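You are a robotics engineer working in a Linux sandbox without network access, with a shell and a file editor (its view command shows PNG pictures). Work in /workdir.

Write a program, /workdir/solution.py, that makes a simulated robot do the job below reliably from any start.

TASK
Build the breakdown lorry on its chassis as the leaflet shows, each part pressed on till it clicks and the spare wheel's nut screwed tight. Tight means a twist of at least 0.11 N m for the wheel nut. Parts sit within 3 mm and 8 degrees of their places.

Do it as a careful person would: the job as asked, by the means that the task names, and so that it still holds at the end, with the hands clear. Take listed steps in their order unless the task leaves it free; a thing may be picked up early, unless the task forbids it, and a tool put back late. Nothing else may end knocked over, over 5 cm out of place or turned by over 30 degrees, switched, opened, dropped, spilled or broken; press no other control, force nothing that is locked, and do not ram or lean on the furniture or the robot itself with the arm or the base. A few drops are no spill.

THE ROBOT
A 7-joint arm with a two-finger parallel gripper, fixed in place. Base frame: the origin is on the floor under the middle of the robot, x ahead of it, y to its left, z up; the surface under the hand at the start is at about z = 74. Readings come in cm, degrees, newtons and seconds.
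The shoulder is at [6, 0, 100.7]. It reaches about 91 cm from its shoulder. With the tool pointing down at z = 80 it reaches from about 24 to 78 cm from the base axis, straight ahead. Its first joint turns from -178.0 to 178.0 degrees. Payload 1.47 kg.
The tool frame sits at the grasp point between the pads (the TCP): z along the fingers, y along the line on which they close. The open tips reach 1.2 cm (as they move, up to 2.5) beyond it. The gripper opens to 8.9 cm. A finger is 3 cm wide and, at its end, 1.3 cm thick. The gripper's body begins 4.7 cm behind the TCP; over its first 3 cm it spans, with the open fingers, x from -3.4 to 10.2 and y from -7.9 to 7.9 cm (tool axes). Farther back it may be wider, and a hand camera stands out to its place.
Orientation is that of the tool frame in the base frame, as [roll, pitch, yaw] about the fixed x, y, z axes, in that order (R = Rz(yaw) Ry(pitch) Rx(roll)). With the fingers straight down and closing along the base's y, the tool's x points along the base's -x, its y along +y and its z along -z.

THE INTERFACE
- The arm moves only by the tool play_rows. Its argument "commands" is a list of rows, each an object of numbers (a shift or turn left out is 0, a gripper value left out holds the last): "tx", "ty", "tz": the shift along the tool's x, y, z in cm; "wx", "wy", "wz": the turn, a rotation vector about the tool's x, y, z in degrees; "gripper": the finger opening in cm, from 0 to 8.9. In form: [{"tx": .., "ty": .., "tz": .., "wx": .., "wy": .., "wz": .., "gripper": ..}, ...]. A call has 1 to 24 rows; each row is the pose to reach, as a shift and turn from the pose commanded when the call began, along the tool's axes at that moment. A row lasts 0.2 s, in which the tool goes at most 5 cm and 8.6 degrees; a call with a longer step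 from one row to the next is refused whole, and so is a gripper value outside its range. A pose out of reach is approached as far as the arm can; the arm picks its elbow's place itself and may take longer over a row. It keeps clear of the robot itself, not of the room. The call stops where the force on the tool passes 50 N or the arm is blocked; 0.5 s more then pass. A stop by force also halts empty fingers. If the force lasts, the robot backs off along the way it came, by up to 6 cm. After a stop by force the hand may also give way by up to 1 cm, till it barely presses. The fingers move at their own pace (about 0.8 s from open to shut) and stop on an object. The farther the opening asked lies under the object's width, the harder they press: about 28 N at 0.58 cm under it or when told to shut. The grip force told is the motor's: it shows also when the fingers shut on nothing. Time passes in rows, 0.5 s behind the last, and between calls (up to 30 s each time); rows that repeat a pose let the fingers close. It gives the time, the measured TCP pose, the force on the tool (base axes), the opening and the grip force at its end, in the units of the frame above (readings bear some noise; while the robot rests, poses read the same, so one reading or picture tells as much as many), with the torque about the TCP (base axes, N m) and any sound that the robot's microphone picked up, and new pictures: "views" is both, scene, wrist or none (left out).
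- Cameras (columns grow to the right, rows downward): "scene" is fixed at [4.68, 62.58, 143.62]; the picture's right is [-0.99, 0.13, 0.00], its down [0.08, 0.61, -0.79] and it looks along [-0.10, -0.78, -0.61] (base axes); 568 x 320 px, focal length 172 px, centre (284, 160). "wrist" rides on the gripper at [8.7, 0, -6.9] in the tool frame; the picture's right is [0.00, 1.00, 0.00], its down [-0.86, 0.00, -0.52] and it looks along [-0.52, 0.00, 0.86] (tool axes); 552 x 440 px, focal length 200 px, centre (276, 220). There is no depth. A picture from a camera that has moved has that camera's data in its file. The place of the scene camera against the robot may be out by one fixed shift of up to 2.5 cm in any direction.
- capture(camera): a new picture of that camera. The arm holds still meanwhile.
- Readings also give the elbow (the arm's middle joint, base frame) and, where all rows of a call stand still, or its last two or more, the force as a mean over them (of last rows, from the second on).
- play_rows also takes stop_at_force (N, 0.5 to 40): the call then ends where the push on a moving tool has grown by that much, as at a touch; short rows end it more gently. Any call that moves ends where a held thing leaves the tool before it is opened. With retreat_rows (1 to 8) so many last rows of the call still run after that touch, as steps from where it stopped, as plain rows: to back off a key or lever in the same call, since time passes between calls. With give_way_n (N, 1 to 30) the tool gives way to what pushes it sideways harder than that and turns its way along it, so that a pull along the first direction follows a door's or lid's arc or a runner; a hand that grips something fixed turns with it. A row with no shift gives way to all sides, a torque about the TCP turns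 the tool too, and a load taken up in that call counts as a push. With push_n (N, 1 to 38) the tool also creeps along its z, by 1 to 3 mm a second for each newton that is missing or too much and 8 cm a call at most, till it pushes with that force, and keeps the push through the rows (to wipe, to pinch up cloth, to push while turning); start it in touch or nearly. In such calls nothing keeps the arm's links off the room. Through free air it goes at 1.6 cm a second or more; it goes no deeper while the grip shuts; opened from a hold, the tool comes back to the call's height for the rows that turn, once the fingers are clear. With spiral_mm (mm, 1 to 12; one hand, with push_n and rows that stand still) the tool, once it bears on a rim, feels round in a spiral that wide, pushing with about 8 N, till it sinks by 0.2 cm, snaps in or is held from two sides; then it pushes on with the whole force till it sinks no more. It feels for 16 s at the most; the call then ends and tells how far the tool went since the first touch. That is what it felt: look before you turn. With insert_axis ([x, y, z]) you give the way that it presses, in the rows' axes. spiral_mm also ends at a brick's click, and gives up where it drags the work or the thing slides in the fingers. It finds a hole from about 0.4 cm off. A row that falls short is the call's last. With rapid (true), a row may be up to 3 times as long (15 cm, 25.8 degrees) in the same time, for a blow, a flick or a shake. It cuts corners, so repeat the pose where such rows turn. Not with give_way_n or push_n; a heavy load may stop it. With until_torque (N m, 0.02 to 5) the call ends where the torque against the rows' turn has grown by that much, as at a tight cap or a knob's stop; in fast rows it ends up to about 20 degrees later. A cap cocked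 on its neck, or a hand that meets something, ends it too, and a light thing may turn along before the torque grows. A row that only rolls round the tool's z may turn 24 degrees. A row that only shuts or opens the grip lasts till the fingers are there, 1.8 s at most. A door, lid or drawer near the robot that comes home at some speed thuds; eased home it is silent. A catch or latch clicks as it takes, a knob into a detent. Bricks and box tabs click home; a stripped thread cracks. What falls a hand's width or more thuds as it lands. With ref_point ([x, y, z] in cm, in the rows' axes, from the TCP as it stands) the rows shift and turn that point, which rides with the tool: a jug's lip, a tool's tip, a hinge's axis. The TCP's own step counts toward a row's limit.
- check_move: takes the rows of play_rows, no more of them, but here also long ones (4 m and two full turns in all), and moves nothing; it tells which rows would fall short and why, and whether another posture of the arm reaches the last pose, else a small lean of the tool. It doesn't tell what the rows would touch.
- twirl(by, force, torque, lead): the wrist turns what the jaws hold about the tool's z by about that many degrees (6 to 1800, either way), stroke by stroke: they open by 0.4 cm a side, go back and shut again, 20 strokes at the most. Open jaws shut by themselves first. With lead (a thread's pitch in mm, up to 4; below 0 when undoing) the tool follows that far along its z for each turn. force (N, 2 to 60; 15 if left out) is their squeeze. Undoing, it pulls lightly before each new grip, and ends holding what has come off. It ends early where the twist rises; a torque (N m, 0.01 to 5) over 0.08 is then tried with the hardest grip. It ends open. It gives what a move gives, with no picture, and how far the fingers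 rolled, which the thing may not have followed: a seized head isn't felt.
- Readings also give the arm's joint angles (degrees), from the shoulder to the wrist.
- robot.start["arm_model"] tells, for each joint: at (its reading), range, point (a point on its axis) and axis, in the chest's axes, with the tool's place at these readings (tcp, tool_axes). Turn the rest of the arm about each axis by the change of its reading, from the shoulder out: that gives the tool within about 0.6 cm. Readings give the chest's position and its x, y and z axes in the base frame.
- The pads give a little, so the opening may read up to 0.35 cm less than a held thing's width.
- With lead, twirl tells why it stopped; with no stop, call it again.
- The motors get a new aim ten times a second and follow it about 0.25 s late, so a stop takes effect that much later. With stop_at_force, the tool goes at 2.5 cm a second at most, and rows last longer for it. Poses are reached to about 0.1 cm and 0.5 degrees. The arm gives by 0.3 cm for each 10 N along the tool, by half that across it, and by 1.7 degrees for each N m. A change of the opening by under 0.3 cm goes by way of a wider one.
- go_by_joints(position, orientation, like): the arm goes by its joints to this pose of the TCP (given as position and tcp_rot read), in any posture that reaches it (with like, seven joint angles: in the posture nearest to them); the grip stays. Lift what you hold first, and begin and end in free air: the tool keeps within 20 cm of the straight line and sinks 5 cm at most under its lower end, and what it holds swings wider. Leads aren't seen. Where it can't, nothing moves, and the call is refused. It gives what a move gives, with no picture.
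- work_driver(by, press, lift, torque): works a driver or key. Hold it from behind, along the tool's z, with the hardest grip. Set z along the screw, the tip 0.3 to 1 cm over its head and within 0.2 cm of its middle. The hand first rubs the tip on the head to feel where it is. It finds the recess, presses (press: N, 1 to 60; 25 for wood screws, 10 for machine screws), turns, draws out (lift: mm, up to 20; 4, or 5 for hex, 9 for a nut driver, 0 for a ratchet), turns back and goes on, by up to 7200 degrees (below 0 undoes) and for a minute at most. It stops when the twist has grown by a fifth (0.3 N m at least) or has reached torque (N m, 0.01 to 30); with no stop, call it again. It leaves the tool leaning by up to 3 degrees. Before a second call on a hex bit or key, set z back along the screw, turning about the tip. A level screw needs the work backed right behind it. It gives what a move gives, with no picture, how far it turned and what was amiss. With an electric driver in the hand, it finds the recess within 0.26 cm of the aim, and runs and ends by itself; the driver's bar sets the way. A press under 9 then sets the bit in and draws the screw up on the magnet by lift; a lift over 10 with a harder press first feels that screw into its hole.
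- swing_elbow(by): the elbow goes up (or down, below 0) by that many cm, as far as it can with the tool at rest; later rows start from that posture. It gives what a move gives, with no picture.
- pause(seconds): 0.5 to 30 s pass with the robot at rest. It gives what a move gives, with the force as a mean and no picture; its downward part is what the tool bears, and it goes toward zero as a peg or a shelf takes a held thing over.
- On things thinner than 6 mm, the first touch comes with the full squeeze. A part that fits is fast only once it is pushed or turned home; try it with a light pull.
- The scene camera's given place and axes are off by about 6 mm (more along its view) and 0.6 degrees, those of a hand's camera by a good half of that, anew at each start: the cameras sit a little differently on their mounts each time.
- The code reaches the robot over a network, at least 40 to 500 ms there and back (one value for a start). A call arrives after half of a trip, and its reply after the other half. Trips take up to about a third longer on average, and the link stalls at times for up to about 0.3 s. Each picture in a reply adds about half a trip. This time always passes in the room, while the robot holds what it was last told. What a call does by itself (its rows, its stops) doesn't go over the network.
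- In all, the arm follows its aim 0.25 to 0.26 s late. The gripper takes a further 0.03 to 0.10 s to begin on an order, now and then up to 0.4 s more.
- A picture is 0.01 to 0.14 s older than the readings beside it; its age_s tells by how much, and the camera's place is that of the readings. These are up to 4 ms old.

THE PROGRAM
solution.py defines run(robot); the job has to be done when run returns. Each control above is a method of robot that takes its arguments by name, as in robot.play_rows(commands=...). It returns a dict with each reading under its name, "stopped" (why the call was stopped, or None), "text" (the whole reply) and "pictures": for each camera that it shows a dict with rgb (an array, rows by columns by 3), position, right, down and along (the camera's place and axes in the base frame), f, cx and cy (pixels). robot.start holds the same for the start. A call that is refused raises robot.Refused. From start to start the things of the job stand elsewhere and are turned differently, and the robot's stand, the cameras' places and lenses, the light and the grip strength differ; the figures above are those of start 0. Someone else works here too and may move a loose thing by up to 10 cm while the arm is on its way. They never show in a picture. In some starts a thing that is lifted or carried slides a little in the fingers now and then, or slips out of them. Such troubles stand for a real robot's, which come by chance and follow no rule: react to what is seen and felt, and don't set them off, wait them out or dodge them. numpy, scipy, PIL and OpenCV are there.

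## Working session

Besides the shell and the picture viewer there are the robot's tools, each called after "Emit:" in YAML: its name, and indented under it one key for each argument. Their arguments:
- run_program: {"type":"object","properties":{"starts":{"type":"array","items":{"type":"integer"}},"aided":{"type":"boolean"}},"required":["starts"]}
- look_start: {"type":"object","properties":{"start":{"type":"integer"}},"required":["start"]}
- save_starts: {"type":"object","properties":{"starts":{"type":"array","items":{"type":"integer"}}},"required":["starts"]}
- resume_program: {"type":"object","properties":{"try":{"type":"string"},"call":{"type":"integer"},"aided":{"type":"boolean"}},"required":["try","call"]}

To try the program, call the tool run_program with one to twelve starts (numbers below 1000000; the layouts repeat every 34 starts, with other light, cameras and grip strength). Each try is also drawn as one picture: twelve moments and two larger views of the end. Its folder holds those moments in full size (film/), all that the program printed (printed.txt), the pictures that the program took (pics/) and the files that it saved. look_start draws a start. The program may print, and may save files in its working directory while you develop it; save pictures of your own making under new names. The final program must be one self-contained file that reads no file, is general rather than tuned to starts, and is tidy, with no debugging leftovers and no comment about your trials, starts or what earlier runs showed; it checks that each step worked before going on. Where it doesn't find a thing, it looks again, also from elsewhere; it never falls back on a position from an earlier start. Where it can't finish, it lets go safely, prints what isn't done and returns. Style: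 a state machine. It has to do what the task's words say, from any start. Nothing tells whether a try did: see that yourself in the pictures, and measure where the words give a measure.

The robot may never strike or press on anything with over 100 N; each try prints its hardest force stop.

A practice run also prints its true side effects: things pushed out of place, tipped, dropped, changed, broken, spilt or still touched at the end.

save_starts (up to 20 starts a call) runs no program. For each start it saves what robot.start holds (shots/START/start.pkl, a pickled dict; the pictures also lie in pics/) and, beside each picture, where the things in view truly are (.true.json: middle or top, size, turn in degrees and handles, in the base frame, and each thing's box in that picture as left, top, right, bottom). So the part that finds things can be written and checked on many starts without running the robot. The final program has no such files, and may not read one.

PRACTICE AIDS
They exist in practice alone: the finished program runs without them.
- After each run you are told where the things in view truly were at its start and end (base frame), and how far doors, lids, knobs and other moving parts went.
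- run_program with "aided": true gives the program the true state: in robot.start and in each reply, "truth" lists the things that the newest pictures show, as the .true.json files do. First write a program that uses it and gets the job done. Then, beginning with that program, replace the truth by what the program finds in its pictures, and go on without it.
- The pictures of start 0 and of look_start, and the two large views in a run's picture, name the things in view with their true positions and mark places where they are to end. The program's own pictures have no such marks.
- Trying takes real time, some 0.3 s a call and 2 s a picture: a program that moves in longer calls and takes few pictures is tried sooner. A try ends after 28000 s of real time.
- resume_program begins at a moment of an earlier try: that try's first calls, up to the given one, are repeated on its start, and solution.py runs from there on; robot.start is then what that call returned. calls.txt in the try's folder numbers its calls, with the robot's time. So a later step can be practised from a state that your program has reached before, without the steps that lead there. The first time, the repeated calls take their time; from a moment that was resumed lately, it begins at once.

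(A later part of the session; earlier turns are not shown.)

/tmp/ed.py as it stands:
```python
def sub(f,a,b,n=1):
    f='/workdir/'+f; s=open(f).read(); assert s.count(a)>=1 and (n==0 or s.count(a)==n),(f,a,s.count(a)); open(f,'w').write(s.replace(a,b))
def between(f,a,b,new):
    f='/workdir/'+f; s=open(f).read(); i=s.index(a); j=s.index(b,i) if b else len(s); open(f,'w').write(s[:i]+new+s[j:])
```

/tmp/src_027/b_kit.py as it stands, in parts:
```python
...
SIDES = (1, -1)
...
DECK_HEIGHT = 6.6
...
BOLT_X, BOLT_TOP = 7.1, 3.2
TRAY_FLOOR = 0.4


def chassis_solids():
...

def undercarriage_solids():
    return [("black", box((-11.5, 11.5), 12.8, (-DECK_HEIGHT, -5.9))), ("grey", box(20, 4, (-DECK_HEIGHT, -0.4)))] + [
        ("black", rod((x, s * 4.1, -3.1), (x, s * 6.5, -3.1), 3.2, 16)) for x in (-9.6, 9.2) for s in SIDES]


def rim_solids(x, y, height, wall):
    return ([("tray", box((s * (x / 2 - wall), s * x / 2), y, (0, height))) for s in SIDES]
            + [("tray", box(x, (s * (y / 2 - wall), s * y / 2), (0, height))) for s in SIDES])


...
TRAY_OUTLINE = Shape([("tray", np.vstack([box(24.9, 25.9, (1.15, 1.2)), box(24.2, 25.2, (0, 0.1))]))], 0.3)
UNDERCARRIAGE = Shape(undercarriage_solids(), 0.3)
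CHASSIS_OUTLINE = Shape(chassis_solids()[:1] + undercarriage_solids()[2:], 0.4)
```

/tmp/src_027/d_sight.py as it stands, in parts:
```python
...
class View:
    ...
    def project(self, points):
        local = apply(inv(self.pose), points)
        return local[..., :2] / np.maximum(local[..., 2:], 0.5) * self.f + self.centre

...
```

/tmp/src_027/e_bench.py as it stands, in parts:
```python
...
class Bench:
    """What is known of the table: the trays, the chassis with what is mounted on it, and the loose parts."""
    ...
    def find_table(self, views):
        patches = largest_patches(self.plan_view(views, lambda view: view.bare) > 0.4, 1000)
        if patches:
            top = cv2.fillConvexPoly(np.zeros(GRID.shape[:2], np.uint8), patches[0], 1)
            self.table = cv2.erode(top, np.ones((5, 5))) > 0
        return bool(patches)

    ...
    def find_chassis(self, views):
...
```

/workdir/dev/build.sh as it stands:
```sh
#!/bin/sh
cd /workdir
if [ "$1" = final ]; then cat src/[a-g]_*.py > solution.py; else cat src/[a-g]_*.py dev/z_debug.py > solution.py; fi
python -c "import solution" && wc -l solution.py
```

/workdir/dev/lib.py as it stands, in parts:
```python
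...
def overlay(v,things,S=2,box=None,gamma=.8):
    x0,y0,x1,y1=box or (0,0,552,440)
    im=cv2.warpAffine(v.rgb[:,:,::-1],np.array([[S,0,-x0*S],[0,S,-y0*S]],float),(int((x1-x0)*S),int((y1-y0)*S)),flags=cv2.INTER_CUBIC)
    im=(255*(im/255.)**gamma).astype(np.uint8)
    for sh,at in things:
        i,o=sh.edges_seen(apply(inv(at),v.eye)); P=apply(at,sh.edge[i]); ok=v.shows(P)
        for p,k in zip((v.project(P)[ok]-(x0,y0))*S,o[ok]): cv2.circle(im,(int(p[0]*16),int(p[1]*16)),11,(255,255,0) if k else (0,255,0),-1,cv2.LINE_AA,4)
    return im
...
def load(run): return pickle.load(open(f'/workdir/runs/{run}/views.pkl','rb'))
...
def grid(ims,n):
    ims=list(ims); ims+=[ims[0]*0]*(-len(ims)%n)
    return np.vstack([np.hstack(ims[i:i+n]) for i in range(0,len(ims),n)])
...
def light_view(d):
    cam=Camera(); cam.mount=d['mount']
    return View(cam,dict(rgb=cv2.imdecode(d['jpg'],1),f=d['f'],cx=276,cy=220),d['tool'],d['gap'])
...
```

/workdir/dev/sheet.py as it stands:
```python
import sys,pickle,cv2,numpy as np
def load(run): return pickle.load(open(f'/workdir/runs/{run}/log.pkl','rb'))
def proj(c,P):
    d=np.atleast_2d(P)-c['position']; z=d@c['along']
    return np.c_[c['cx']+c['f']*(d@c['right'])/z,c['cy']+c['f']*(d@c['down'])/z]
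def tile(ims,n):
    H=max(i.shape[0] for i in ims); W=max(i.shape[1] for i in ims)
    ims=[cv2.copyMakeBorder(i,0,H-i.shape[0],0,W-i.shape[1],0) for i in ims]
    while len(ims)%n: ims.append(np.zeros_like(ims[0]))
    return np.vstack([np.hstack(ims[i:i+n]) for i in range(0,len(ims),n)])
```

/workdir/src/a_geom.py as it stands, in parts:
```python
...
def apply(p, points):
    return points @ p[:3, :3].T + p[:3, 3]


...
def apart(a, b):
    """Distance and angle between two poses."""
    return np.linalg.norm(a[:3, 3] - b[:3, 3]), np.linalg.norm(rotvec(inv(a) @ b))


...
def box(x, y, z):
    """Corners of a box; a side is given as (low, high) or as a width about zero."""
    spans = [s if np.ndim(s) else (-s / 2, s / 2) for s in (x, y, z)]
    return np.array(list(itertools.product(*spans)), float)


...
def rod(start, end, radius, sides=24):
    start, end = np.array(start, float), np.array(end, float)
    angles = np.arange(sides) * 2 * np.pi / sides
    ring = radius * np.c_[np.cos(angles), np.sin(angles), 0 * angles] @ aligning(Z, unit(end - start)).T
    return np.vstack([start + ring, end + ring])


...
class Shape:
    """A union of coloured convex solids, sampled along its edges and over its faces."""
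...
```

```bash
cd /workdir; cat /tmp/env.sh; cat dev/lib.py; cat dev/q9.py; cat /tmp/ed.py; cat dev/resume.py; tail -30 solution.py; ls runs/031_start2 runs/031_start2/pics
```

```text
export OPENBLAS_NUM_THREADS=1 MALLOC_MMAP_THRESHOLD_=1000000000 MALLOC_TRIM_THRESHOLD_=1000000000
import sys,glob,pickle,time,os
sys.path.insert(0,'/workdir/dev')
from sheet import tile
for _f in sorted(glob.glob('/workdir/src/[a-y]_*.py')): exec(compile(open(_f).read(),_f,'exec'))
np.set_printoptions(precision=2,suppress=True,linewidth=190)
TN={'lorry seat':'seat','lorry cab':'cab','front bumper':'bumper','lorry bonnet':'bonnet'}
OX={'dashboard':-.36,'bumper':.15,'bonnet':.07,'crane jib':-1.3}
def tray_rim(x,y): return TRAY_RIM if (x,y)==(12.5,13) else Shape(rim_solids(2*x,2*y,1.2,.6),.3)
def toolof(r): return pose(r['position'],Rotation.from_euler('xyz',r['tcp_rot'],degrees=True).as_matrix())
def mkview(cam,r): return View(cam,r['pictures']['wrist'],toolof(r),r['finger_gap'])
def truepose(t):
    n=TN.get(t['name'],t['name']); R=rot(Z*t['yaw'])
    if n=='lorry chassis': return pose((*t['centre'][:2],80.6),R)
    return pose(np.array([*t['centre'][:2],t['foot_top_z'][0]])+R@(X*OX.get(n,0)),R)
def truths(L):
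    T={}
    for _,r in L:
        for t in r.get('truth',[]): T[(t['name'],tuple(np.round(t['centre'])))]=t
    return list(T.values())
def datasets():
    for f in sorted(glob.glob('/workdir/runs/00[89]_*/log.pkl'),key=lambda f:int(f.split('start')[1].split('/')[0])):
        yield int(f.split('start')[1].split('/')[0]),pickle.load(open(f,'rb'))
def overlay(v,things,S=2,box=None,gamma=.8):
    x0,y0,x1,y1=box or (0,0,552,440)
    im=cv2.warpAffine(v.rgb[:,:,::-1],np.array([[S,0,-x0*S],[0,S,-y0*S]],float),(int((x1-x0)*S),int((y1-y0)*S)),flags=cv2.INTER_CUBIC)
    im=(255*(im/255.)**gamma).astype(np.uint8)
    for sh,at in things:
        i,o=sh.edges_seen(apply(inv(at),v.eye)); P=apply(at,sh.edge[i]); ok=v.shows(P)
        for p,k in zip((v.project(P)[ok]-(x0,y0))*S,o[ok]): cv2.circle(im,(int(p[0]*16),int(p[1]*16)),11,(255,255,0) if k else (0,255,0),-1,cv2.LINE_AA,4)
    return im
def zoom(v,things,size=240,pad=10):
    sh,at=things[0]; uv=v.project(apply(at,sh.vertices)); c=(uv.min(0)+uv.max(0))/2; h=(uv.max(0)-uv.min(0)).max()/2+pad
    return cv2.resize(overlay(v,things,size/2/h,(*(c-h),*(c+h))),(size,size))
import zlib
def load(run): return pickle.load(open(f'/workdir/runs/{run}/views.pkl','rb'))
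def scene(d):
    cam=Camera(); cam.mount=d['mount']
    v=View(cam,dict(rgb=cv2.imdecode(d['jpg'],1),f=d['f'],cx=276,cy=220),d['tool'],d['gap'])
    B=Bench(); B.stand=B.chassis=d['chassis']; B.trays=[(tray_rim(*h[:2]),a) for h,a in d['trays']]
    if d.get('table'): B.table=np.unpackbits(np.frombuffer(zlib.decompress(d['table']),np.uint8))[:GRID[...,0].size].reshape(GRID.shape[:2])>0
    B.mounted=[(KINDS[n],p) for n,p in d['mounted'][:-1]]
    for n,p in d['mounted'][-1:]: B.loose=[Part(KINDS[n],p)]; B.mount(B.loose[0],p)
    B.loose=[Part(KINDS[n],a,s) for n,a,s in d['loose']]
    return v,B
def grid(ims,n):
    ims=list(ims); ims+=[ims[0]*0]*(-len(ims)%n)
    return np.vstack([np.hstack(ims[i:i+n]) for i in range(0,len(ims),n)])
def crop(v,point,radius,size=200,label='',things=()):
    c=v.project(np.array(point,float)); h=radius*v.f/max(apply(inv(v.pose),np.array(point,float))[2],3)
    im=cv2.resize(overlay(v,things,size/2/h,(*(c-h),*(c+h)),.75),(size,size))
    cv2.putText(im,label,(2,11),0,.38,(255,0,255),1); return im
def light_view(d):
    cam=Camera(); cam.mount=d['mount']
    return View(cam,dict(rgb=cv2.imdecode(d['jpg'],1),f=d['f'],cx=276,cy=220),d['tool'],d['gap'])
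def true_of(d,name): return [t for t in d['truth'] or [] if TN.get(t['name'],t['name'])==name]
from lib import *
L=load('030_start205'); ims=[]; P=np.array([57,6.2,76.3]); R=[]
for d in L:
    if d['call']>48:
        v=light_view(d); px=v.project(P)
        if v.pick(v.free,px) and true_of(d,'battery pack'): R.append((np.linalg.norm(v.eye-P),d))
print(true_of(R[0][1],'battery pack'))
R.sort(key=lambda r:r[0]); seen=[]
for dist,d in R:
    v=light_view(d)
    if any(between(v.eye-P,s)<14 for s in seen): continue
    seen.append(v.eye-P); ims.append(crop(v,P+(1,-2,0),11,400,f"{d['call']} {d['state']} {dist:.0f} {(v.eye-P).round()}",[(UNDERCARRIAGE,d['chassis'])]))
cv2.imwrite('/workdir/dev/v.png',grid(ims[:8],4))
def sub(f,a,b,n=1):
    f='/workdir/'+f; s=open(f).read(); assert s.count(a)>=1 and (n==0 or s.count(a)==n),(f,a,s.count(a)); open(f,'w').write(s.replace(a,b))
def between(f,a,b,new):
    f='/workdir/'+f; s=open(f).read(); i=s.index(a); j=s.index(b,i) if b else len(s); open(f,'w').write(s[:i]+new+s[j:])
# resume.py run call [state]: appends the builder's state at that call to solution.py
import sys,pickle,base64
S,model=pickle.load(open(f'/workdir/runs/{sys.argv[1]}/snaps.pkl','rb'))
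c=[d for d in S if d['call']==int(sys.argv[2]) and (len(sys.argv)<4 or d['state']==sys.argv[3])]
d=dict(c[0],model=model); print(d['state'],d['call'],len(d['mounted']))
open('/workdir/solution.py','a').write(f'_RESUME = {base64.b64encode(pickle.dumps(d))!r}\n')
    _init(self, robot); self.model = {k: robot.start[k] for k in ('arm_model', 'chest position')}
    if d:
        restore(self.bench, d); self.camera.mount, self.tries, self.calls = d['mount'], d['tries'], d['call']
        if d.get('hold'): self.hold = Hold.__new__(Hold); self.hold.__dict__ = d['hold']
        self.part = None if d['index'] is None else self.bench.loose[d['index']]
        if self.hold: self.hold.shape = self.part.kind.shape
        self.plan = d['plan'] and Plan(Grasp(d['plan'][0], d['plan'][1], 0, *(d.get('entry') or ())), *d['plan'][2:])
        self.begin = getattr(self, d['state']); self.last_seen = d.get('last_seen'); self.lorry_lost = False
Builder.__init__ = _i
_run = run
def run(robot):
    t0 = _tm.time()
    try: _run(robot)
    except Exception: note(_tb.format_exc()); print(_tb.format_exc()[-400:])
    b = _B[0]
    _pk.dump(_LOG, open('views.pkl', 'wb')); _pk.dump((_SNAP, b.model), open('snaps.pkl', 'wb'))
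    print(f'mounted {len(b.bench.mounted)} pics {len(_LOG)} real {_tm.time() - t0:.0f}s waiting {b.wait:.0f}s')

def _low(b):
    ch = b.bench.chassis; b.state = 'x_low'
    for local, az, lean_, dist in (((0,0,-4),0,0,20),((0,0,-4),180,-30,20),((0,0,-4),180,-40,22),((0,0,-4),140,-35,22),((0,0,-4),220,-35,22),((0,0,-4),0,-25,20),((13,0,-4),-90,-35,20),((-13,0,-4),90,-35,20)):
        pt = apply(ch, np.array(local, float))
        tool = b.cleared([b.camera.aimed(pt, az, dist, lean_, 0)])[0]
        ok = b.arm.solve(tool, at_ease=False) is not None
        note('low', local, az, lean_, ok, (tool @ b.camera.mount)[:3, 3] - pt)
        if ok:
            try: b.straighten(); b.travel(tool, OPEN, views='wrist'); b.picture()
            except Blocked as e: note(e); b.straighten(True)
    return None
Builder.choose = _low
runs/031_start2:
calls.txt
film
film.png
pics
printed.txt
snaps.pkl
solution.py
trace.txt
views.pkl

runs/031_start2/pics:
000_scene.json
000_scene.png
000_wrist.json
000_wrist.png
002_wrist.json
002_wrist.png
004_wrist.json
004_wrist.png
005_wrist.json
005_wrist.png
007_wrist.json
007_wrist.png
008_wrist.json
008_wrist.png
010_wrist.json
010_wrist.png
011_wrist.json
011_wrist.png
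013_wrist.json
013_wrist.png
014_wrist.json
014_wrist.png
016_wrist.json
016_wrist.png
018_wrist.json
018_wrist.png
019_wrist.json
019_wrist.png
021_wrist.json
021_wrist.png
022_wrist.json
022_wrist.png
025_wrist.json
025_wrist.png
031_wrist.json
031_wrist.png
037_wrist.json
037_wrist.png
043_wrist.json
043_wrist.png
045_wrist.json
045_wrist.png
047_wrist.json
047_wrist.png
050_wrist.json
050_wrist.png
```

```bash
cd /workdir; . /tmp/env.sh; python dev/summ.py 030 all 2>&1 | cut -c1-220 | head -120
```

```text
204
  : [14 56s] survey>survey cal 0.17 cal 0.18 
  crane post: [339 1192s] align>set_down chassis [0. 0. 0.] est-true [ 0.01 0.13 -0.01] 0.6 tilt 0 hand 0.88 n650 
205
  battery pack:  ! 27 carry stopped in row 9: the held thing left the tool; None [-0.8, -0.5, 0.0] [54.94, 3.41, 87.15] LEFT 
  battery pack: [27 122s] carry RAISED Dropped() [-12.3 11.2 16.8 120.2 -3.9 49.4 -42.3] [54.94 3.41 87.15] spare 21.9 
  battery pack: [28 123s] dropped>look_round 
  battery pack:  ! 47 carry stopped in row 8: the held thing left the tool; thud [-0.4, -0.6, -0.1] [50.06, -1.56, 87.57] LEFT 
  battery pack: [47 195s] carry RAISED Dropped() [ -1.3 17.3 -2.9 108.6 4.8 75.6 65.6] [50.06 -1.56 87.57] spare 17.2 
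  battery pack: [48 197s] dropped>look_round 
  battery pack: [57 243s] choose>look_round ==== battery pack try 4 
  battery pack: [65 269s] choose>search ==== battery pack try 5 
  battery pack: [80 329s] choose>look_round ==== battery pack try 6 
  battery pack: [86 363s] choose>search ==== battery pack try 7 
  battery pack: [103 425s] choose>look_round ==== battery pack try 8 
  battery pack: [108 459s] choose>search ==== battery pack try 9 
  battery pack: [125 521s] choose>look_round ==== battery pack try 10 
  battery pack: [135 575s] choose>look_round ==== battery pack try 12 
  battery pack: [140 592s] choose>search ==== battery pack try 13 
  battery pack: [160 693s] choose>look_round ==== battery pack try 15 
  battery pack: [171 749s] choose>look_round ==== battery pack try 17 
  battery pack: [177 770s] choose>search ==== battery pack try 18 
  battery pack: [195 858s] choose>look_round ==== battery pack try 20 
  battery pack: [200 878s] choose RAISED Unfinished('the battery pack could not be mounted') [ -37.6 38.1 38.9 75.7 -16.1 76.2 -106.1] [66.56 -9.43 94.07] spare 6.9 
206
  bonnet: [179 564s] align>set_down chassis [0. 0. 0.] est-true [-0.04 -0.03 0.15] 0.1 tilt 0 hand 0.65 n821 
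  light bar: [264 951s] grip>choose gap 3.42 force 0.1 w None 
207
  wheel nut: [217 606s] grip>choose gap 4.4 force 0.1 w None 
208

209

210

211
  : [14 57s] survey>survey cal 0.20 cal 0.31 
  cab:  ! 148 carry stopped in row 9: the held thing left the tool; thud [1.1, -2.6, 1.4] [58.26, 11.03, 93.6] LEFT 
  cab: [148 494s] carry RAISED Dropped() [ 10.4 13.4 2. 105.5 -1.1 60.6 13. ] [58.26 11.03 93.6 ] spare 16.0 
  cab: [149 495s] dropped>look_round 
  exhaust stack: [311 1163s] check_stack>prepare est-true [ 0.04 -0.01 -0.03] -8.2 tilt 0 foot 8.2 
  exhaust stack:  ! 320 lift None pop [0.8, -1.2, -0.2] [59.89, 1.13, 89.36] 
  exhaust stack:  ! 347 carry stopped in row 6: the held thing left the tool; thud [0.0, 0.8, -0.2] [53.91, 1.44, 96.01] LEFT 
  exhaust stack: [347 1263s] carry RAISED Dropped() [ 15.1 2.2 -13.5 115.7 0.3 62. 92.8] [53.91 1.44 96.01] spare 19.9 
  exhaust stack: [348 1264s] dropped>look_round 
212
  seat: [91 315s] grip>choose gap 4.14 force 0.1 w None 
213
  bonnet: [188 585s] align>set_down chassis [0. 0. 0.] est-true [-0.04 0.07 0.05] -0.2 tilt 0 hand 0.76 n805 
  spare wheel:  ! 223 approach stopped in row 9: the force on the tool changed None [-0.1, -1.2, 1.1] [56.71, 7.07, 77.67] 
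  spare wheel: [223 691s] approach RAISED Blocked("stopped in row 9: the force on the tool changed by as much as was asked; the commanded pose now lies on the row's line, as far along a
  wheel nut: [268 827s] align>set_down chassis [0. 0. 0.] est-true [-0.05 -0. -0.09] 0.0 tilt 1 hand 0.75 n800 
  light bar: [315 1123s] align>set_down chassis [0. 0. 0.] est-true [-0.32 -0.19 -0.05] -1.0 tilt 0 hand 0.87 n786 
214
  battery pack:  ! 27 carry stopped in row 11: the held thing left the tool; thud [0.0, -0.6, 0.2] [55.85, -2.49, 87.66] LEFT 
  battery pack: [27 127s] carry RAISED Dropped() [-27.5 12.9 25.1 118. -4.6 50.5 1.4] [55.85 -2.49 87.66] spare 20.9 
  battery pack: [28 128s] dropped>look_round 
  battery pack: [52 224s] align>set_down chassis [0. 0. 0.] est-true [-0.31 -0.43 0.51] 0.2 tilt 21 hand 0.72 n733 
  crane jib: [395 1412s] align>set_down chassis [0. 0. 0.] est-true [ 0.03 -0.09 -0.02] -0.0 tilt 1 hand 0.99 n769 
215
  battery pack:  ! 27 carry stopped in row 1: the held thing left the tool; None [1.6, 0.6, 2.2] [44.93, -3.48, 81.09] LEFT 
  battery pack: [27 124s] carry RAISED Dropped() [ -8.6 1.3 3.5 144.9 -0.2 33.6 -11.6] [44.93 -3.48 81.09] spare 33.1 
  battery pack: [28 125s] dropped>look_round 
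  bumper: [179 580s] grip>choose gap 3.41 force 0.1 w None 
  bumper: [182 591s] choose>look_round ==== bumper try 3 
  bonnet:  ! 220 carry stopped in row 12: the held thing left the tool; None [-0.1, -1.0, 0.5] [57.69, 9.63, 93.8] LEFT 
  bonnet: [220 712s] carry RAISED Dropped() [-11.8 13.3 24.7 106.7 -7.2 61.6 -74.5] [57.69 9.63 93.8 ] spare 16.5 
  bonnet: [221 713s] dropped>look_round 
  bonnet: [240 792s] align>set_down chassis [0. 0. 0.] est-true [-0.09 -0.09 0.05] 0.2 tilt 0 hand 0.42 n868 
cal 16 [0.19 0.67] ['0.17 204 ', '0.18 204 ', '0.2 211 ', '0.31 211 ', '0.63 211 ']
score 187 [0.61 0.75] ['0.56 211 spare wheel', '0.57 208 spare wheel', '0.58 204 spare wheel', '0.58 207 exhaust stack', '0.58 210 exhaust stack']
lead 187 [ 73.6 219. ] ['35 205 battery pack', '37 211 bumper', '41 207 dashboard', '42 207 bumper', '48 209 bumper']
above 188 [0.55 0.69] ['0 209 dashboard', '0.12 214 drive motor', '0.48 204 crane post', '0.49 207 exhaust stack', '0.51 213 spare wheel']
hand 198 [0.65 0.81] ['0.38 215 bonnet', '0.41 206 bonnet', '0.42 215 bonnet', '0.52 214 wheel nut', '0.54 207 bumper']
track 177 [0.63 0.68] ['0.58 207 battery pack', '0.59 210 bumper', '0.59 211 exhaust stack', '0.6 204 bumper', '0.6 207 bonnet']
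shown 166 [0.53 0.68] ['0.36 213 battery pack', '0.42 209 battery pack', '0.43 210 battery pack', '0.44 208 battery pack', '0.44 214 battery pack']
```

```bash
cd /workdir; . /tmp/env.sh; sh dev/build.sh final; cat > dev/r1.py <<'E'
from lib import *
L=[d for d in load('031_start2') if d['state']=='x_low']; ims=[]
for d in L:
    v=light_view(d); P=apply(d['chassis'],np.array([0,0,-4.]))
    ims.append(cv2.resize(overlay(v,[],1.4,None,.6),(660,526)))
cv2.imwrite('/workdir/dev/v.png',grid(ims[:6],3)); cv2.imwrite('/workdir/dev/v2.png',grid(ims[6:],2))
E
cd dev; python r1.py
```

```text
2183 solution.py
```

View /workdir/dev/v.png

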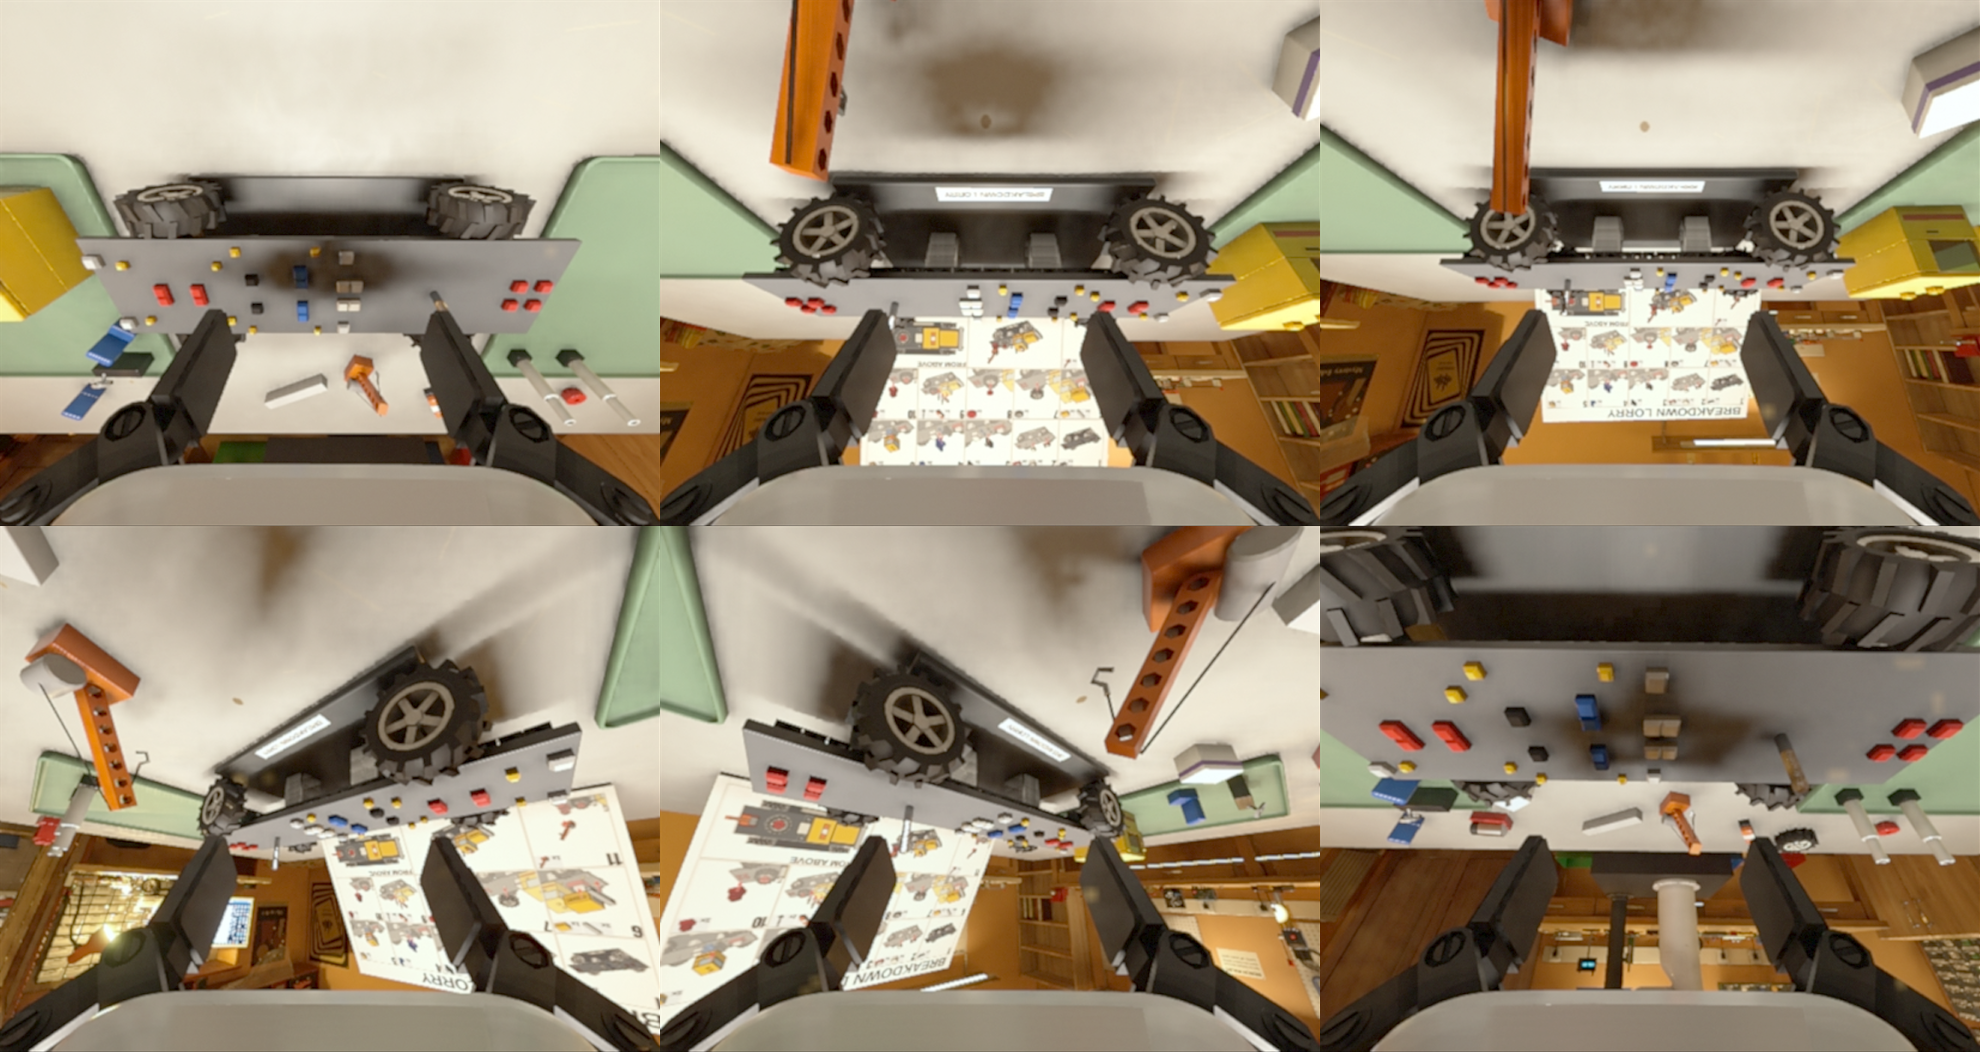

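Emit:
run_program:
  starts: [1000]

```text
start 1000: the program ran to its end; ended at 1337 s after 387 calls; force stops 0; side effects: none; picture: runs/032_start1000/film.png
truly, at the start (base frame, cm): spare wheel middle [35.9, -31.0, 75.0], turned -138.0 degrees; drive motor middle [55.0, 41.8, 75.8], turned -87.0 degrees; lorry bonnet middle [61.3, 40.5, 76.3], turned -90.0 degrees; front bumper middle [35.0, 17.1, 74.8], turned -7.0 degrees; dashboard middle [34.0, 42.0, 75.9], turned 52.0 degrees; lorry seat middle [43.0, 16.0, 76.0], turned 117.0 degrees; lorry seat middle [28.6, 27.7, 76.0], turned 146.0 degrees; lorry cab middle [43.6, 5.4, 77.7], turned 149.0 degrees; battery pack middle [38.7, -6.9, 75.3], turned 64.0 degrees; exhaust stack middle [43.0, -19.5, 78.3], turned -89.0 degrees; exhaust stack middle [43.0, -25.5, 78.3], turned -90.0 degrees; crane post middle [32.6, -22.7, 76.3], turned 38.0 degrees; crane jib middle [63.3, -37.9, 78.3], turned -2.0 degrees; light bar middle [32.6, -11.8, 74.9], turned 44.0 degrees; wheel nut middle [61.2, -46.7, 74.7], turned -37.0 degrees; lorry chassis middle [57.0, 3.0, 78.9], turned -90.0 degrees
truly, at the end (base frame, cm): spare wheel middle [56.6, -4.2, 81.6], turned -39.0 degrees; lorry bonnet middle [57.0, 12.9, 82.5], turned -91.0 degrees; front bumper middle [57.1, 17.7, 81.4], turned -91.0 degrees; lorry seat middle [55.4, 4.8, 82.6], turned -91.0 degrees; lorry cab middle [56.9, 6.2, 84.3], turned -91.0 degrees; battery pack middle [56.8, 1.6, 81.9], turned 89.0 degrees; exhaust stack middle [59.8, 1.9, 84.5], turned -91.0 degrees; exhaust stack middle [53.8, 2.0, 84.5], turned -90.0 degrees; crane post middle [56.6, -10.4, 82.9], turned 89.0 degrees; crane jib middle [56.5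, -11.7, 88.5], turned -91.0 degrees; light bar middle [56.9, 7.0, 88.4], turned 89.0 degrees; wheel nut middle [56.7, -4.2, 83.4], turned 145.0 degrees; lorry chassis middle [56.8, 2.9, 78.9], turned -91.0 degrees; lorry leaflet middle [88.8, 9.6, 87.3], turned -90.0 degrees; crane parts tray middle [52.0, -28.0, 74.6], turned -90.0 degrees; cab parts tray middle [52.0, 34.0, 74.6], turned -90.0 degrees
The lorry is built.
```

```bash
cd /workdir; . /tmp/env.sh; cat > dev/r1.py <<'E'
from lib import *
L=[d for d in load('031_start2') if d['state']=='x_low']; ims=[]
U=Shape([("black", box(21.0, 12.8, (-6.6, -5.6)))]+[("grey",box((s*2.0,s*4.0),3.0,(-5.6,-1.6))) for s in SIDES]+[("black",box(29,4,(-1.6,-0.4))),("grey", box(30.54, 7.95, (-0.4, 0)))]+[
        ("black", rod((x, s * 4.1, -3.1), (x, s * 6.5, -3.1), 3.2, 16)) for x in (-9.6, 9.2) for s in SIDES],0.3)
for i in (1,2,3,4,6,7):
    d=L[i]
    v=light_view(d); P=apply(d['chassis'],np.array([0,0,-4.]))
    c=v.project(P)
    im=overlay(v,[(U,d['chassis'])],2.4,(c[0]-200,c[1]-80,c[0]+200,c[1]+80),.5)[::-1,::-1]
    ims.append(cv2.resize(im,(960,384)))
cv2.imwrite('/workdir/dev/v.png',grid(ims,2))
E
cd dev; python r1.py
```

```text
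(no output)
```

View /workdir/dev/v.png

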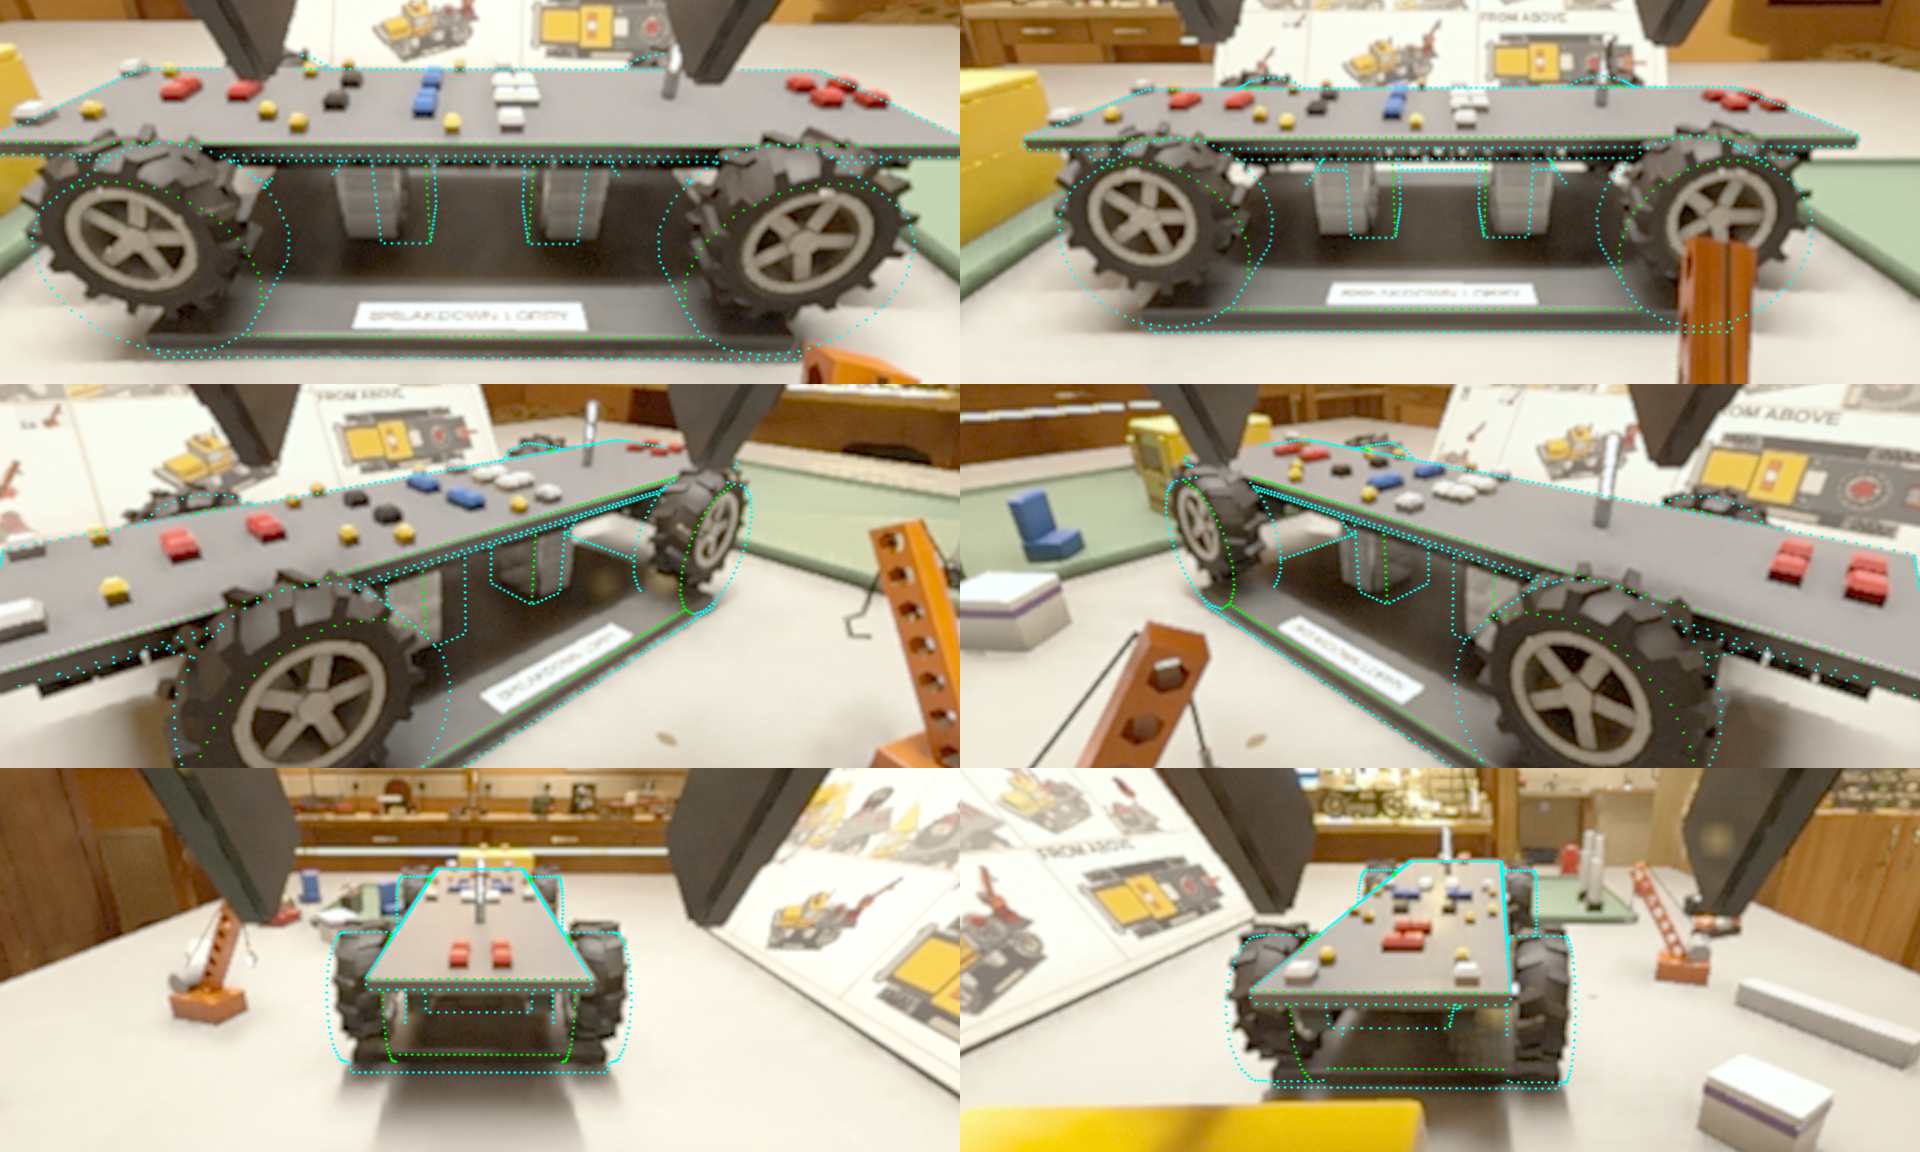

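```bash
cd /workdir; . /tmp/env.sh; cp -r src /tmp/src_032; cat > dev/r1.py <<'E'
from lib import *
L=[d for d in load('031_start2') if d['state']=='x_low']; ims=[]
U=Shape([("black", box(21.0, 12.8, (-6.6, -5.6)))]+[("grey",box((s*2.8,s*5.2),2.4,(-5.6,-1.3))) for s in SIDES]+[("black",box(29,6.4,(-1.3,-0.4))),("grey", box(30.54, 7.95, (-0.4, 0)))]+[
        ("black", rod((x, s * 4.1, -2.5), (x, s * 6.3, -2.5), 2.8, 16)) for x in (-9.8, 9.2) for s in SIDES],0.3)
for i in (2,3,4,6):
    d=L[i]
    v=light_view(d); P=apply(d['chassis'],np.array([0,0,-4.]))
    c=v.project(P)
    im=overlay(v,[(U,d['chassis'])],2.4,(c[0]-200,c[1]-70,c[0]+200,c[1]+70),.5)[::-1,::-1]
    ims.append(cv2.resize(im,(960,336)))
cv2.imwrite('/workdir/dev/v.png',grid(ims,2))
E
cd dev; python r1.py; sed -n '/def shows/,/def crowding/p' ../src/d_sight.py; cat t_short.py | head -40
```

```text
    def shows(self, points, others=()):
        """Which points are in the picture and hidden neither by the hand nor by the other (shape, pose) pairs."""
        pixels, local = self.project(points), apply(inv(self.tool), points)
        shown = self.pick(self.free, pixels)
        between_pads = ~shown & (self.pick(self.frame, pixels) > 0) & (local[:, 2] < tip_reach(self.gap) + 1)
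        shown[between_pads] = ~self.fingers.hides(local[between_pads], self.camera.mount[:3, 3], -0.03)
        for shape, at in others:
            sight, centre = points[shown] - self.eye, apply(at, shape.middle) - self.eye
            near = np.flatnonzero(shown)[np.linalg.norm(np.cross(unit(sight), centre), axis=1) < shape.radius]
            shown[near] = ~shape.hides(apply(inv(at), points[near]), apply(inv(at), self.eye))
        return shown

    def contrast(self, pixels, normals, reach):
        """The relative and the linear change of light across short edges, at half-pixel steps up to reach either way."""
        steps = np.arange(-reach - 1, reach + 1.01, 0.5)[None, :, None, None]
        sideways = np.array([-1, 0, 1])[None, None, :, None] * (normals[:, ::-1] * (1, -1))[:, None, None]
        grid = (pixels[:, None, None] + steps * normals[:, None, None] + sideways).astype(np.float32)
        flat = grid.reshape(len(pixels), -1, 2)
        colours = cv2.remap(self.log, flat[..., 0], flat[..., 1], cv2.INTER_CUBIC, borderMode=cv2.BORDER_REPLICATE)
        colours = colours.reshape(*grid.shape[:3], 3).mean(2)
        return [np.linalg.norm(scale[:, 2:] - scale[:, :-2], axis=2) for scale in (colours, np.exp(GAMMA * colours))]


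def crowding(pixels, length):
from lib import *
class R: pass
def builder(run,call,state):
    S,model=pickle.load(open(f'/workdir/runs/{run}/snaps.pkl','rb')); d=[d for d in S if d['call']==call and d['state']==state][0]
    r=R(); r.start=pickle.load(open(f"/workdir/shots/{run.split('start')[1]}/start.pkl",'rb')) if os.path.exists(f"/workdir/shots/{run.split('start')[1]}") else pickle.load(open('/workdir/shots/0/start.pkl','rb'))
    r.start.update(model); b=Builder(r); L=load(run); _,b.bench=scene(dict(d,jpg=L[0]['jpg'],f=200,tool=L[0]['tool'],gap=8.9)); b.camera.mount=d['mount']; b.tries=d['tries']
    b.part=None if d['index'] is None else b.bench.loose[d['index']]; return b
if __name__=='__main__':
  for run,call in (('012_start12',177),('012_start28',318)):
    b=builder(run,call,'locate'); arm=b.arm; bear=heading(b.part.middle-arm.shoulder)
    arm.pose=pose(arm.shoulder+rot(Z*bear)@(52,0,0),facing_down(bear)); arm.joints=arm.solve(arm.pose); print(b.part.middle,arm.limits.T)
    def follow(path,gap=None,**o):
        for p in path[::3]+path[-1:]: print(p[:3,3],'%.1f'%np.linalg.norm(arm.wrist(p)),'lean %.0f'%lean(p),arm.solve(p))
        raise Blocked()
    arm.follow=follow
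    try: b.look_aslant()
    except Blocked: pass
```

View /workdir/dev/v.png

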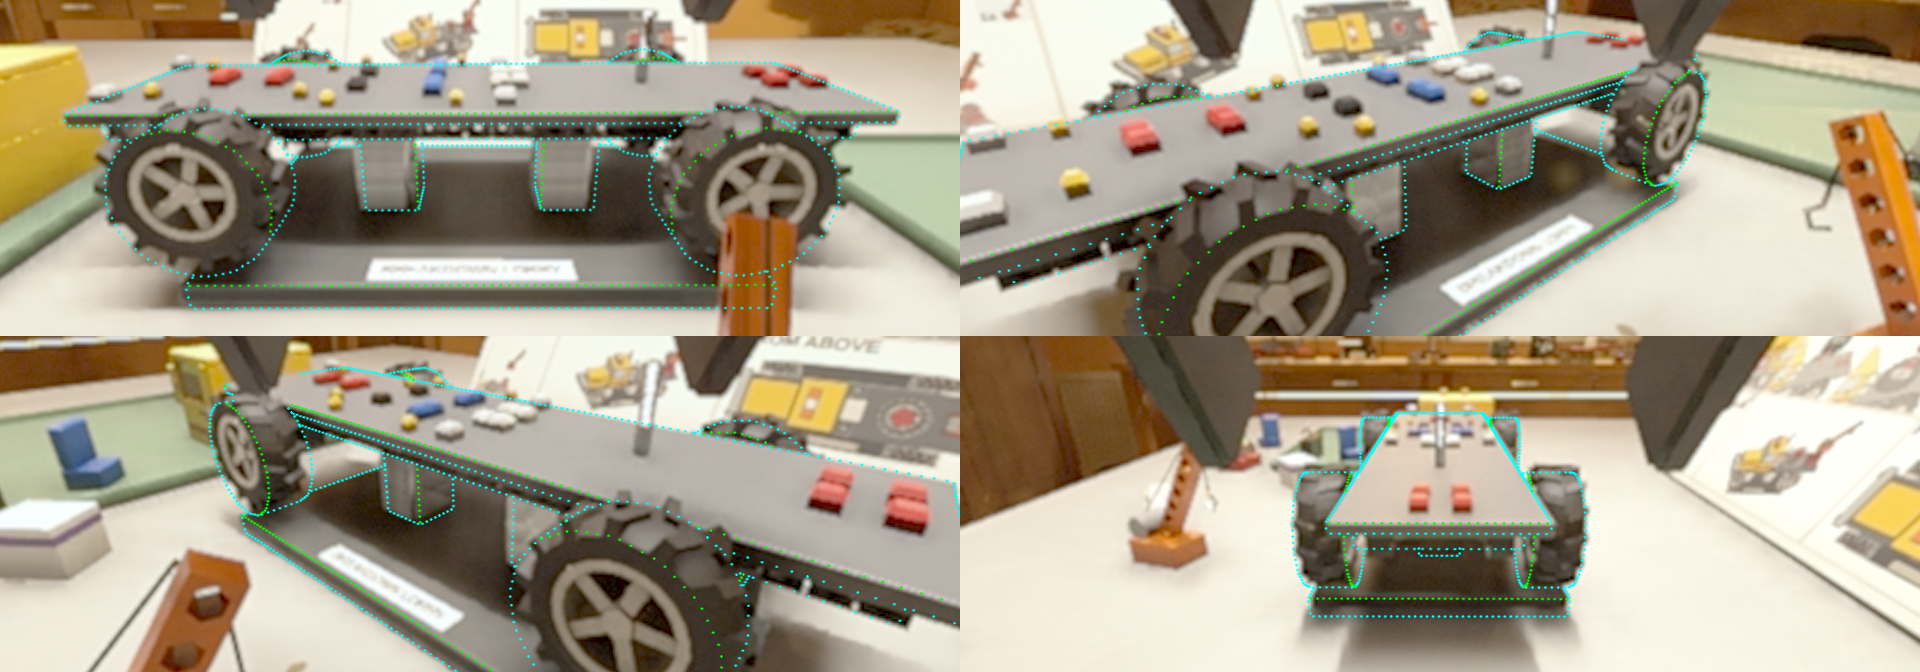

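```bash
cd /workdir; . /tmp/env.sh; nproc; cat > /tmp/e1.py <<'E'
exec(open('/tmp/ed.py').read())
between('src/b_kit.py','def undercarriage_solids','def rim_solids','''def wheel_solids():
    return [("black", rod((x, s * 4.1, -2.5), (x, s * 6.3, -2.5), 2.8, 16)) for x in (-9.8, 9.2) for s in SIDES]


def stand_solids():
    """The plinth, its two posts and the frame under the deck."""
    return ([("black", PLINTH - DECK_HEIGHT * Z), ("black", box(29, 6.4, (-1.35, -0.4)))]
            + [("grey", box((s * 2.8, s * 5.2), 2.4, (PLINTH[:, 2].max() - DECK_HEIGHT, -1.35))) for s in SIDES])


''')
sub('src/b_kit.py','''def stand_solids():
    """The plinth, its two posts and the frame under the deck."""
    return ([("black", PLINTH - DECK_HEIGHT * Z), ("black", box(29, 6.4, (-1.35, -0.4)))]
            + [("grey", box((s * 2.8, s * 5.2), 2.4, (PLINTH[:, 2].max() - DECK_HEIGHT, -1.35))) for s in SIDES])
''','''def stand_solids():
    """The plinth, the frame under the deck, and the two posts between them."""
    top = PLINTH_HEIGHT - DECK_HEIGHT
    return ([("black", box(*PLINTH_SIZE, (-DECK_HEIGHT, top))), ("black", box(29, 6.4, (-1.35, -0.4)))]
            + [("grey", box((s * 2.8, s * 5.2), 2.4, (top, -1.35))) for s in SIDES])
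''')
sub('src/b_kit.py','TRAY_FLOOR = 0.4\n','TRAY_FLOOR = 0.4\nPLINTH_SIZE, PLINTH_HEIGHT = np.array([21, 12.9]), 1.0\n')
sub('src/b_kit.py','UNDERCARRIAGE = Shape(undercarriage_solids(), 0.3)','UNDERCARRIAGE = Shape(stand_solids() + wheel_solids(), 0.3)')
sub('src/b_kit.py','undercarriage_solids()[2:]','wheel_solids()')
E
python /tmp/e1.py; cat > dev/r2.py <<'E'
from lib import *
import lib
from multiprocessing import Pool
OLD=Shape(chassis_solids()[:1]+[("black", rod((x, s * 4.1, -3.1), (x, s * 6.5, -3.1), 3.2, 16)) for x in (-9.6, 9.2) for s in SIDES],0.4); NEW=CHASSIS_OUTLINE
def one(run):
    L=load(run); S=[d for d in L if d['state']=='survey'][:9]
    T=[d['chassis'] for d in L if d['state']=='locate'][0]
    V=[light_view(d) for d in S]; out=run
    for sh in (OLD,NEW):
        lib.CHASSIS_OUTLINE=sh
        B=Bench(); B.find_table(V); ok=B.find_chassis(V)
        out+=' | %.1f %3.0f'%apart(B.chassis,T) if ok else ' | none'
    return out
runs=[os.path.basename(r) for r in sorted(glob.glob('/workdir/runs/0[23][0-9]_*')) if os.path.exists(r+'/views.pkl') and os.path.basename(r)[:3] in ('026','027','028','029','030')]
def safe(r):
    try: return one(r)
    except Exception as e: return r+' '+repr(e)
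with Pool(4) as p: print('\n'.join(p.map(safe,runs)))
E
cd dev; time python r2.py | paste - - -
```

```text
2
026_start56 AttributeError("'NoneType' object has no attribute 'astype'")	027_start35 | 0.2   0 | 0.2   0	027_start36 | 0.4   0 | 0.4   0
027_start37 | 0.5   0 | 0.0   0	027_start38 | 0.4   0 | 0.4   0	027_start39 | 0.2   0 | 0.3   0
027_start41 | 0.6   0 | 0.6   0	027_start42 | 0.4   0 | 0.5   0	027_start47 | 0.1   0 | 0.1   0
027_start50 | 0.8   0 | 0.8   0	028_start43 | 0.4   0 | 0.4   0	028_start45 | 0.2   0 | 0.2   0
028_start50 | 0.8   0 | 0.8   0	028_start53 | 0.3   0 | 0.2   0	028_start56 | 0.2   1 | 0.2   1
028_start84 | 0.5   1 | 0.5   1	029_start111 | 0.2   0 | 0.2   0	029_start112 | 0.2   0 | 0.2   1
029_start114 | 0.4   0 | 0.4   0	029_start120 | 0.3   0 | 0.3   0	029_start121 | 0.7   0 | 0.7   0
029_start122 | 0.2   0 | 0.2   0	029_start123 | 0.1   0 | 0.1   0	029_start126 | 0.2   0 | 0.2   0
029_start135 | 0.3   0 | 0.3   0	030_start204 | 28.2   0 | 0.4   0	030_start205 | 0.2   0 | 0.2   0
030_start206 | 0.6   0 | 0.6   0	030_start207 | 0.8   0 | 0.8   0	030_start208 | 0.2   0 | 0.2   0
030_start209 | 0.2   0 | 0.2   0	030_start210 | 0.2   0 | 0.2   0	030_start211 | 2.0   0 | 0.4   0
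030_start212 | 0.4   0 | 0.4   0	030_start213 | 0.2   0 | 0.2   0	030_start214 | 0.5   0 | 0.5   0
030_start215 | 0.5   0 | 0.5   0		
real	3m43.241s
user	7m12.803s
sys	0m2.897s
```

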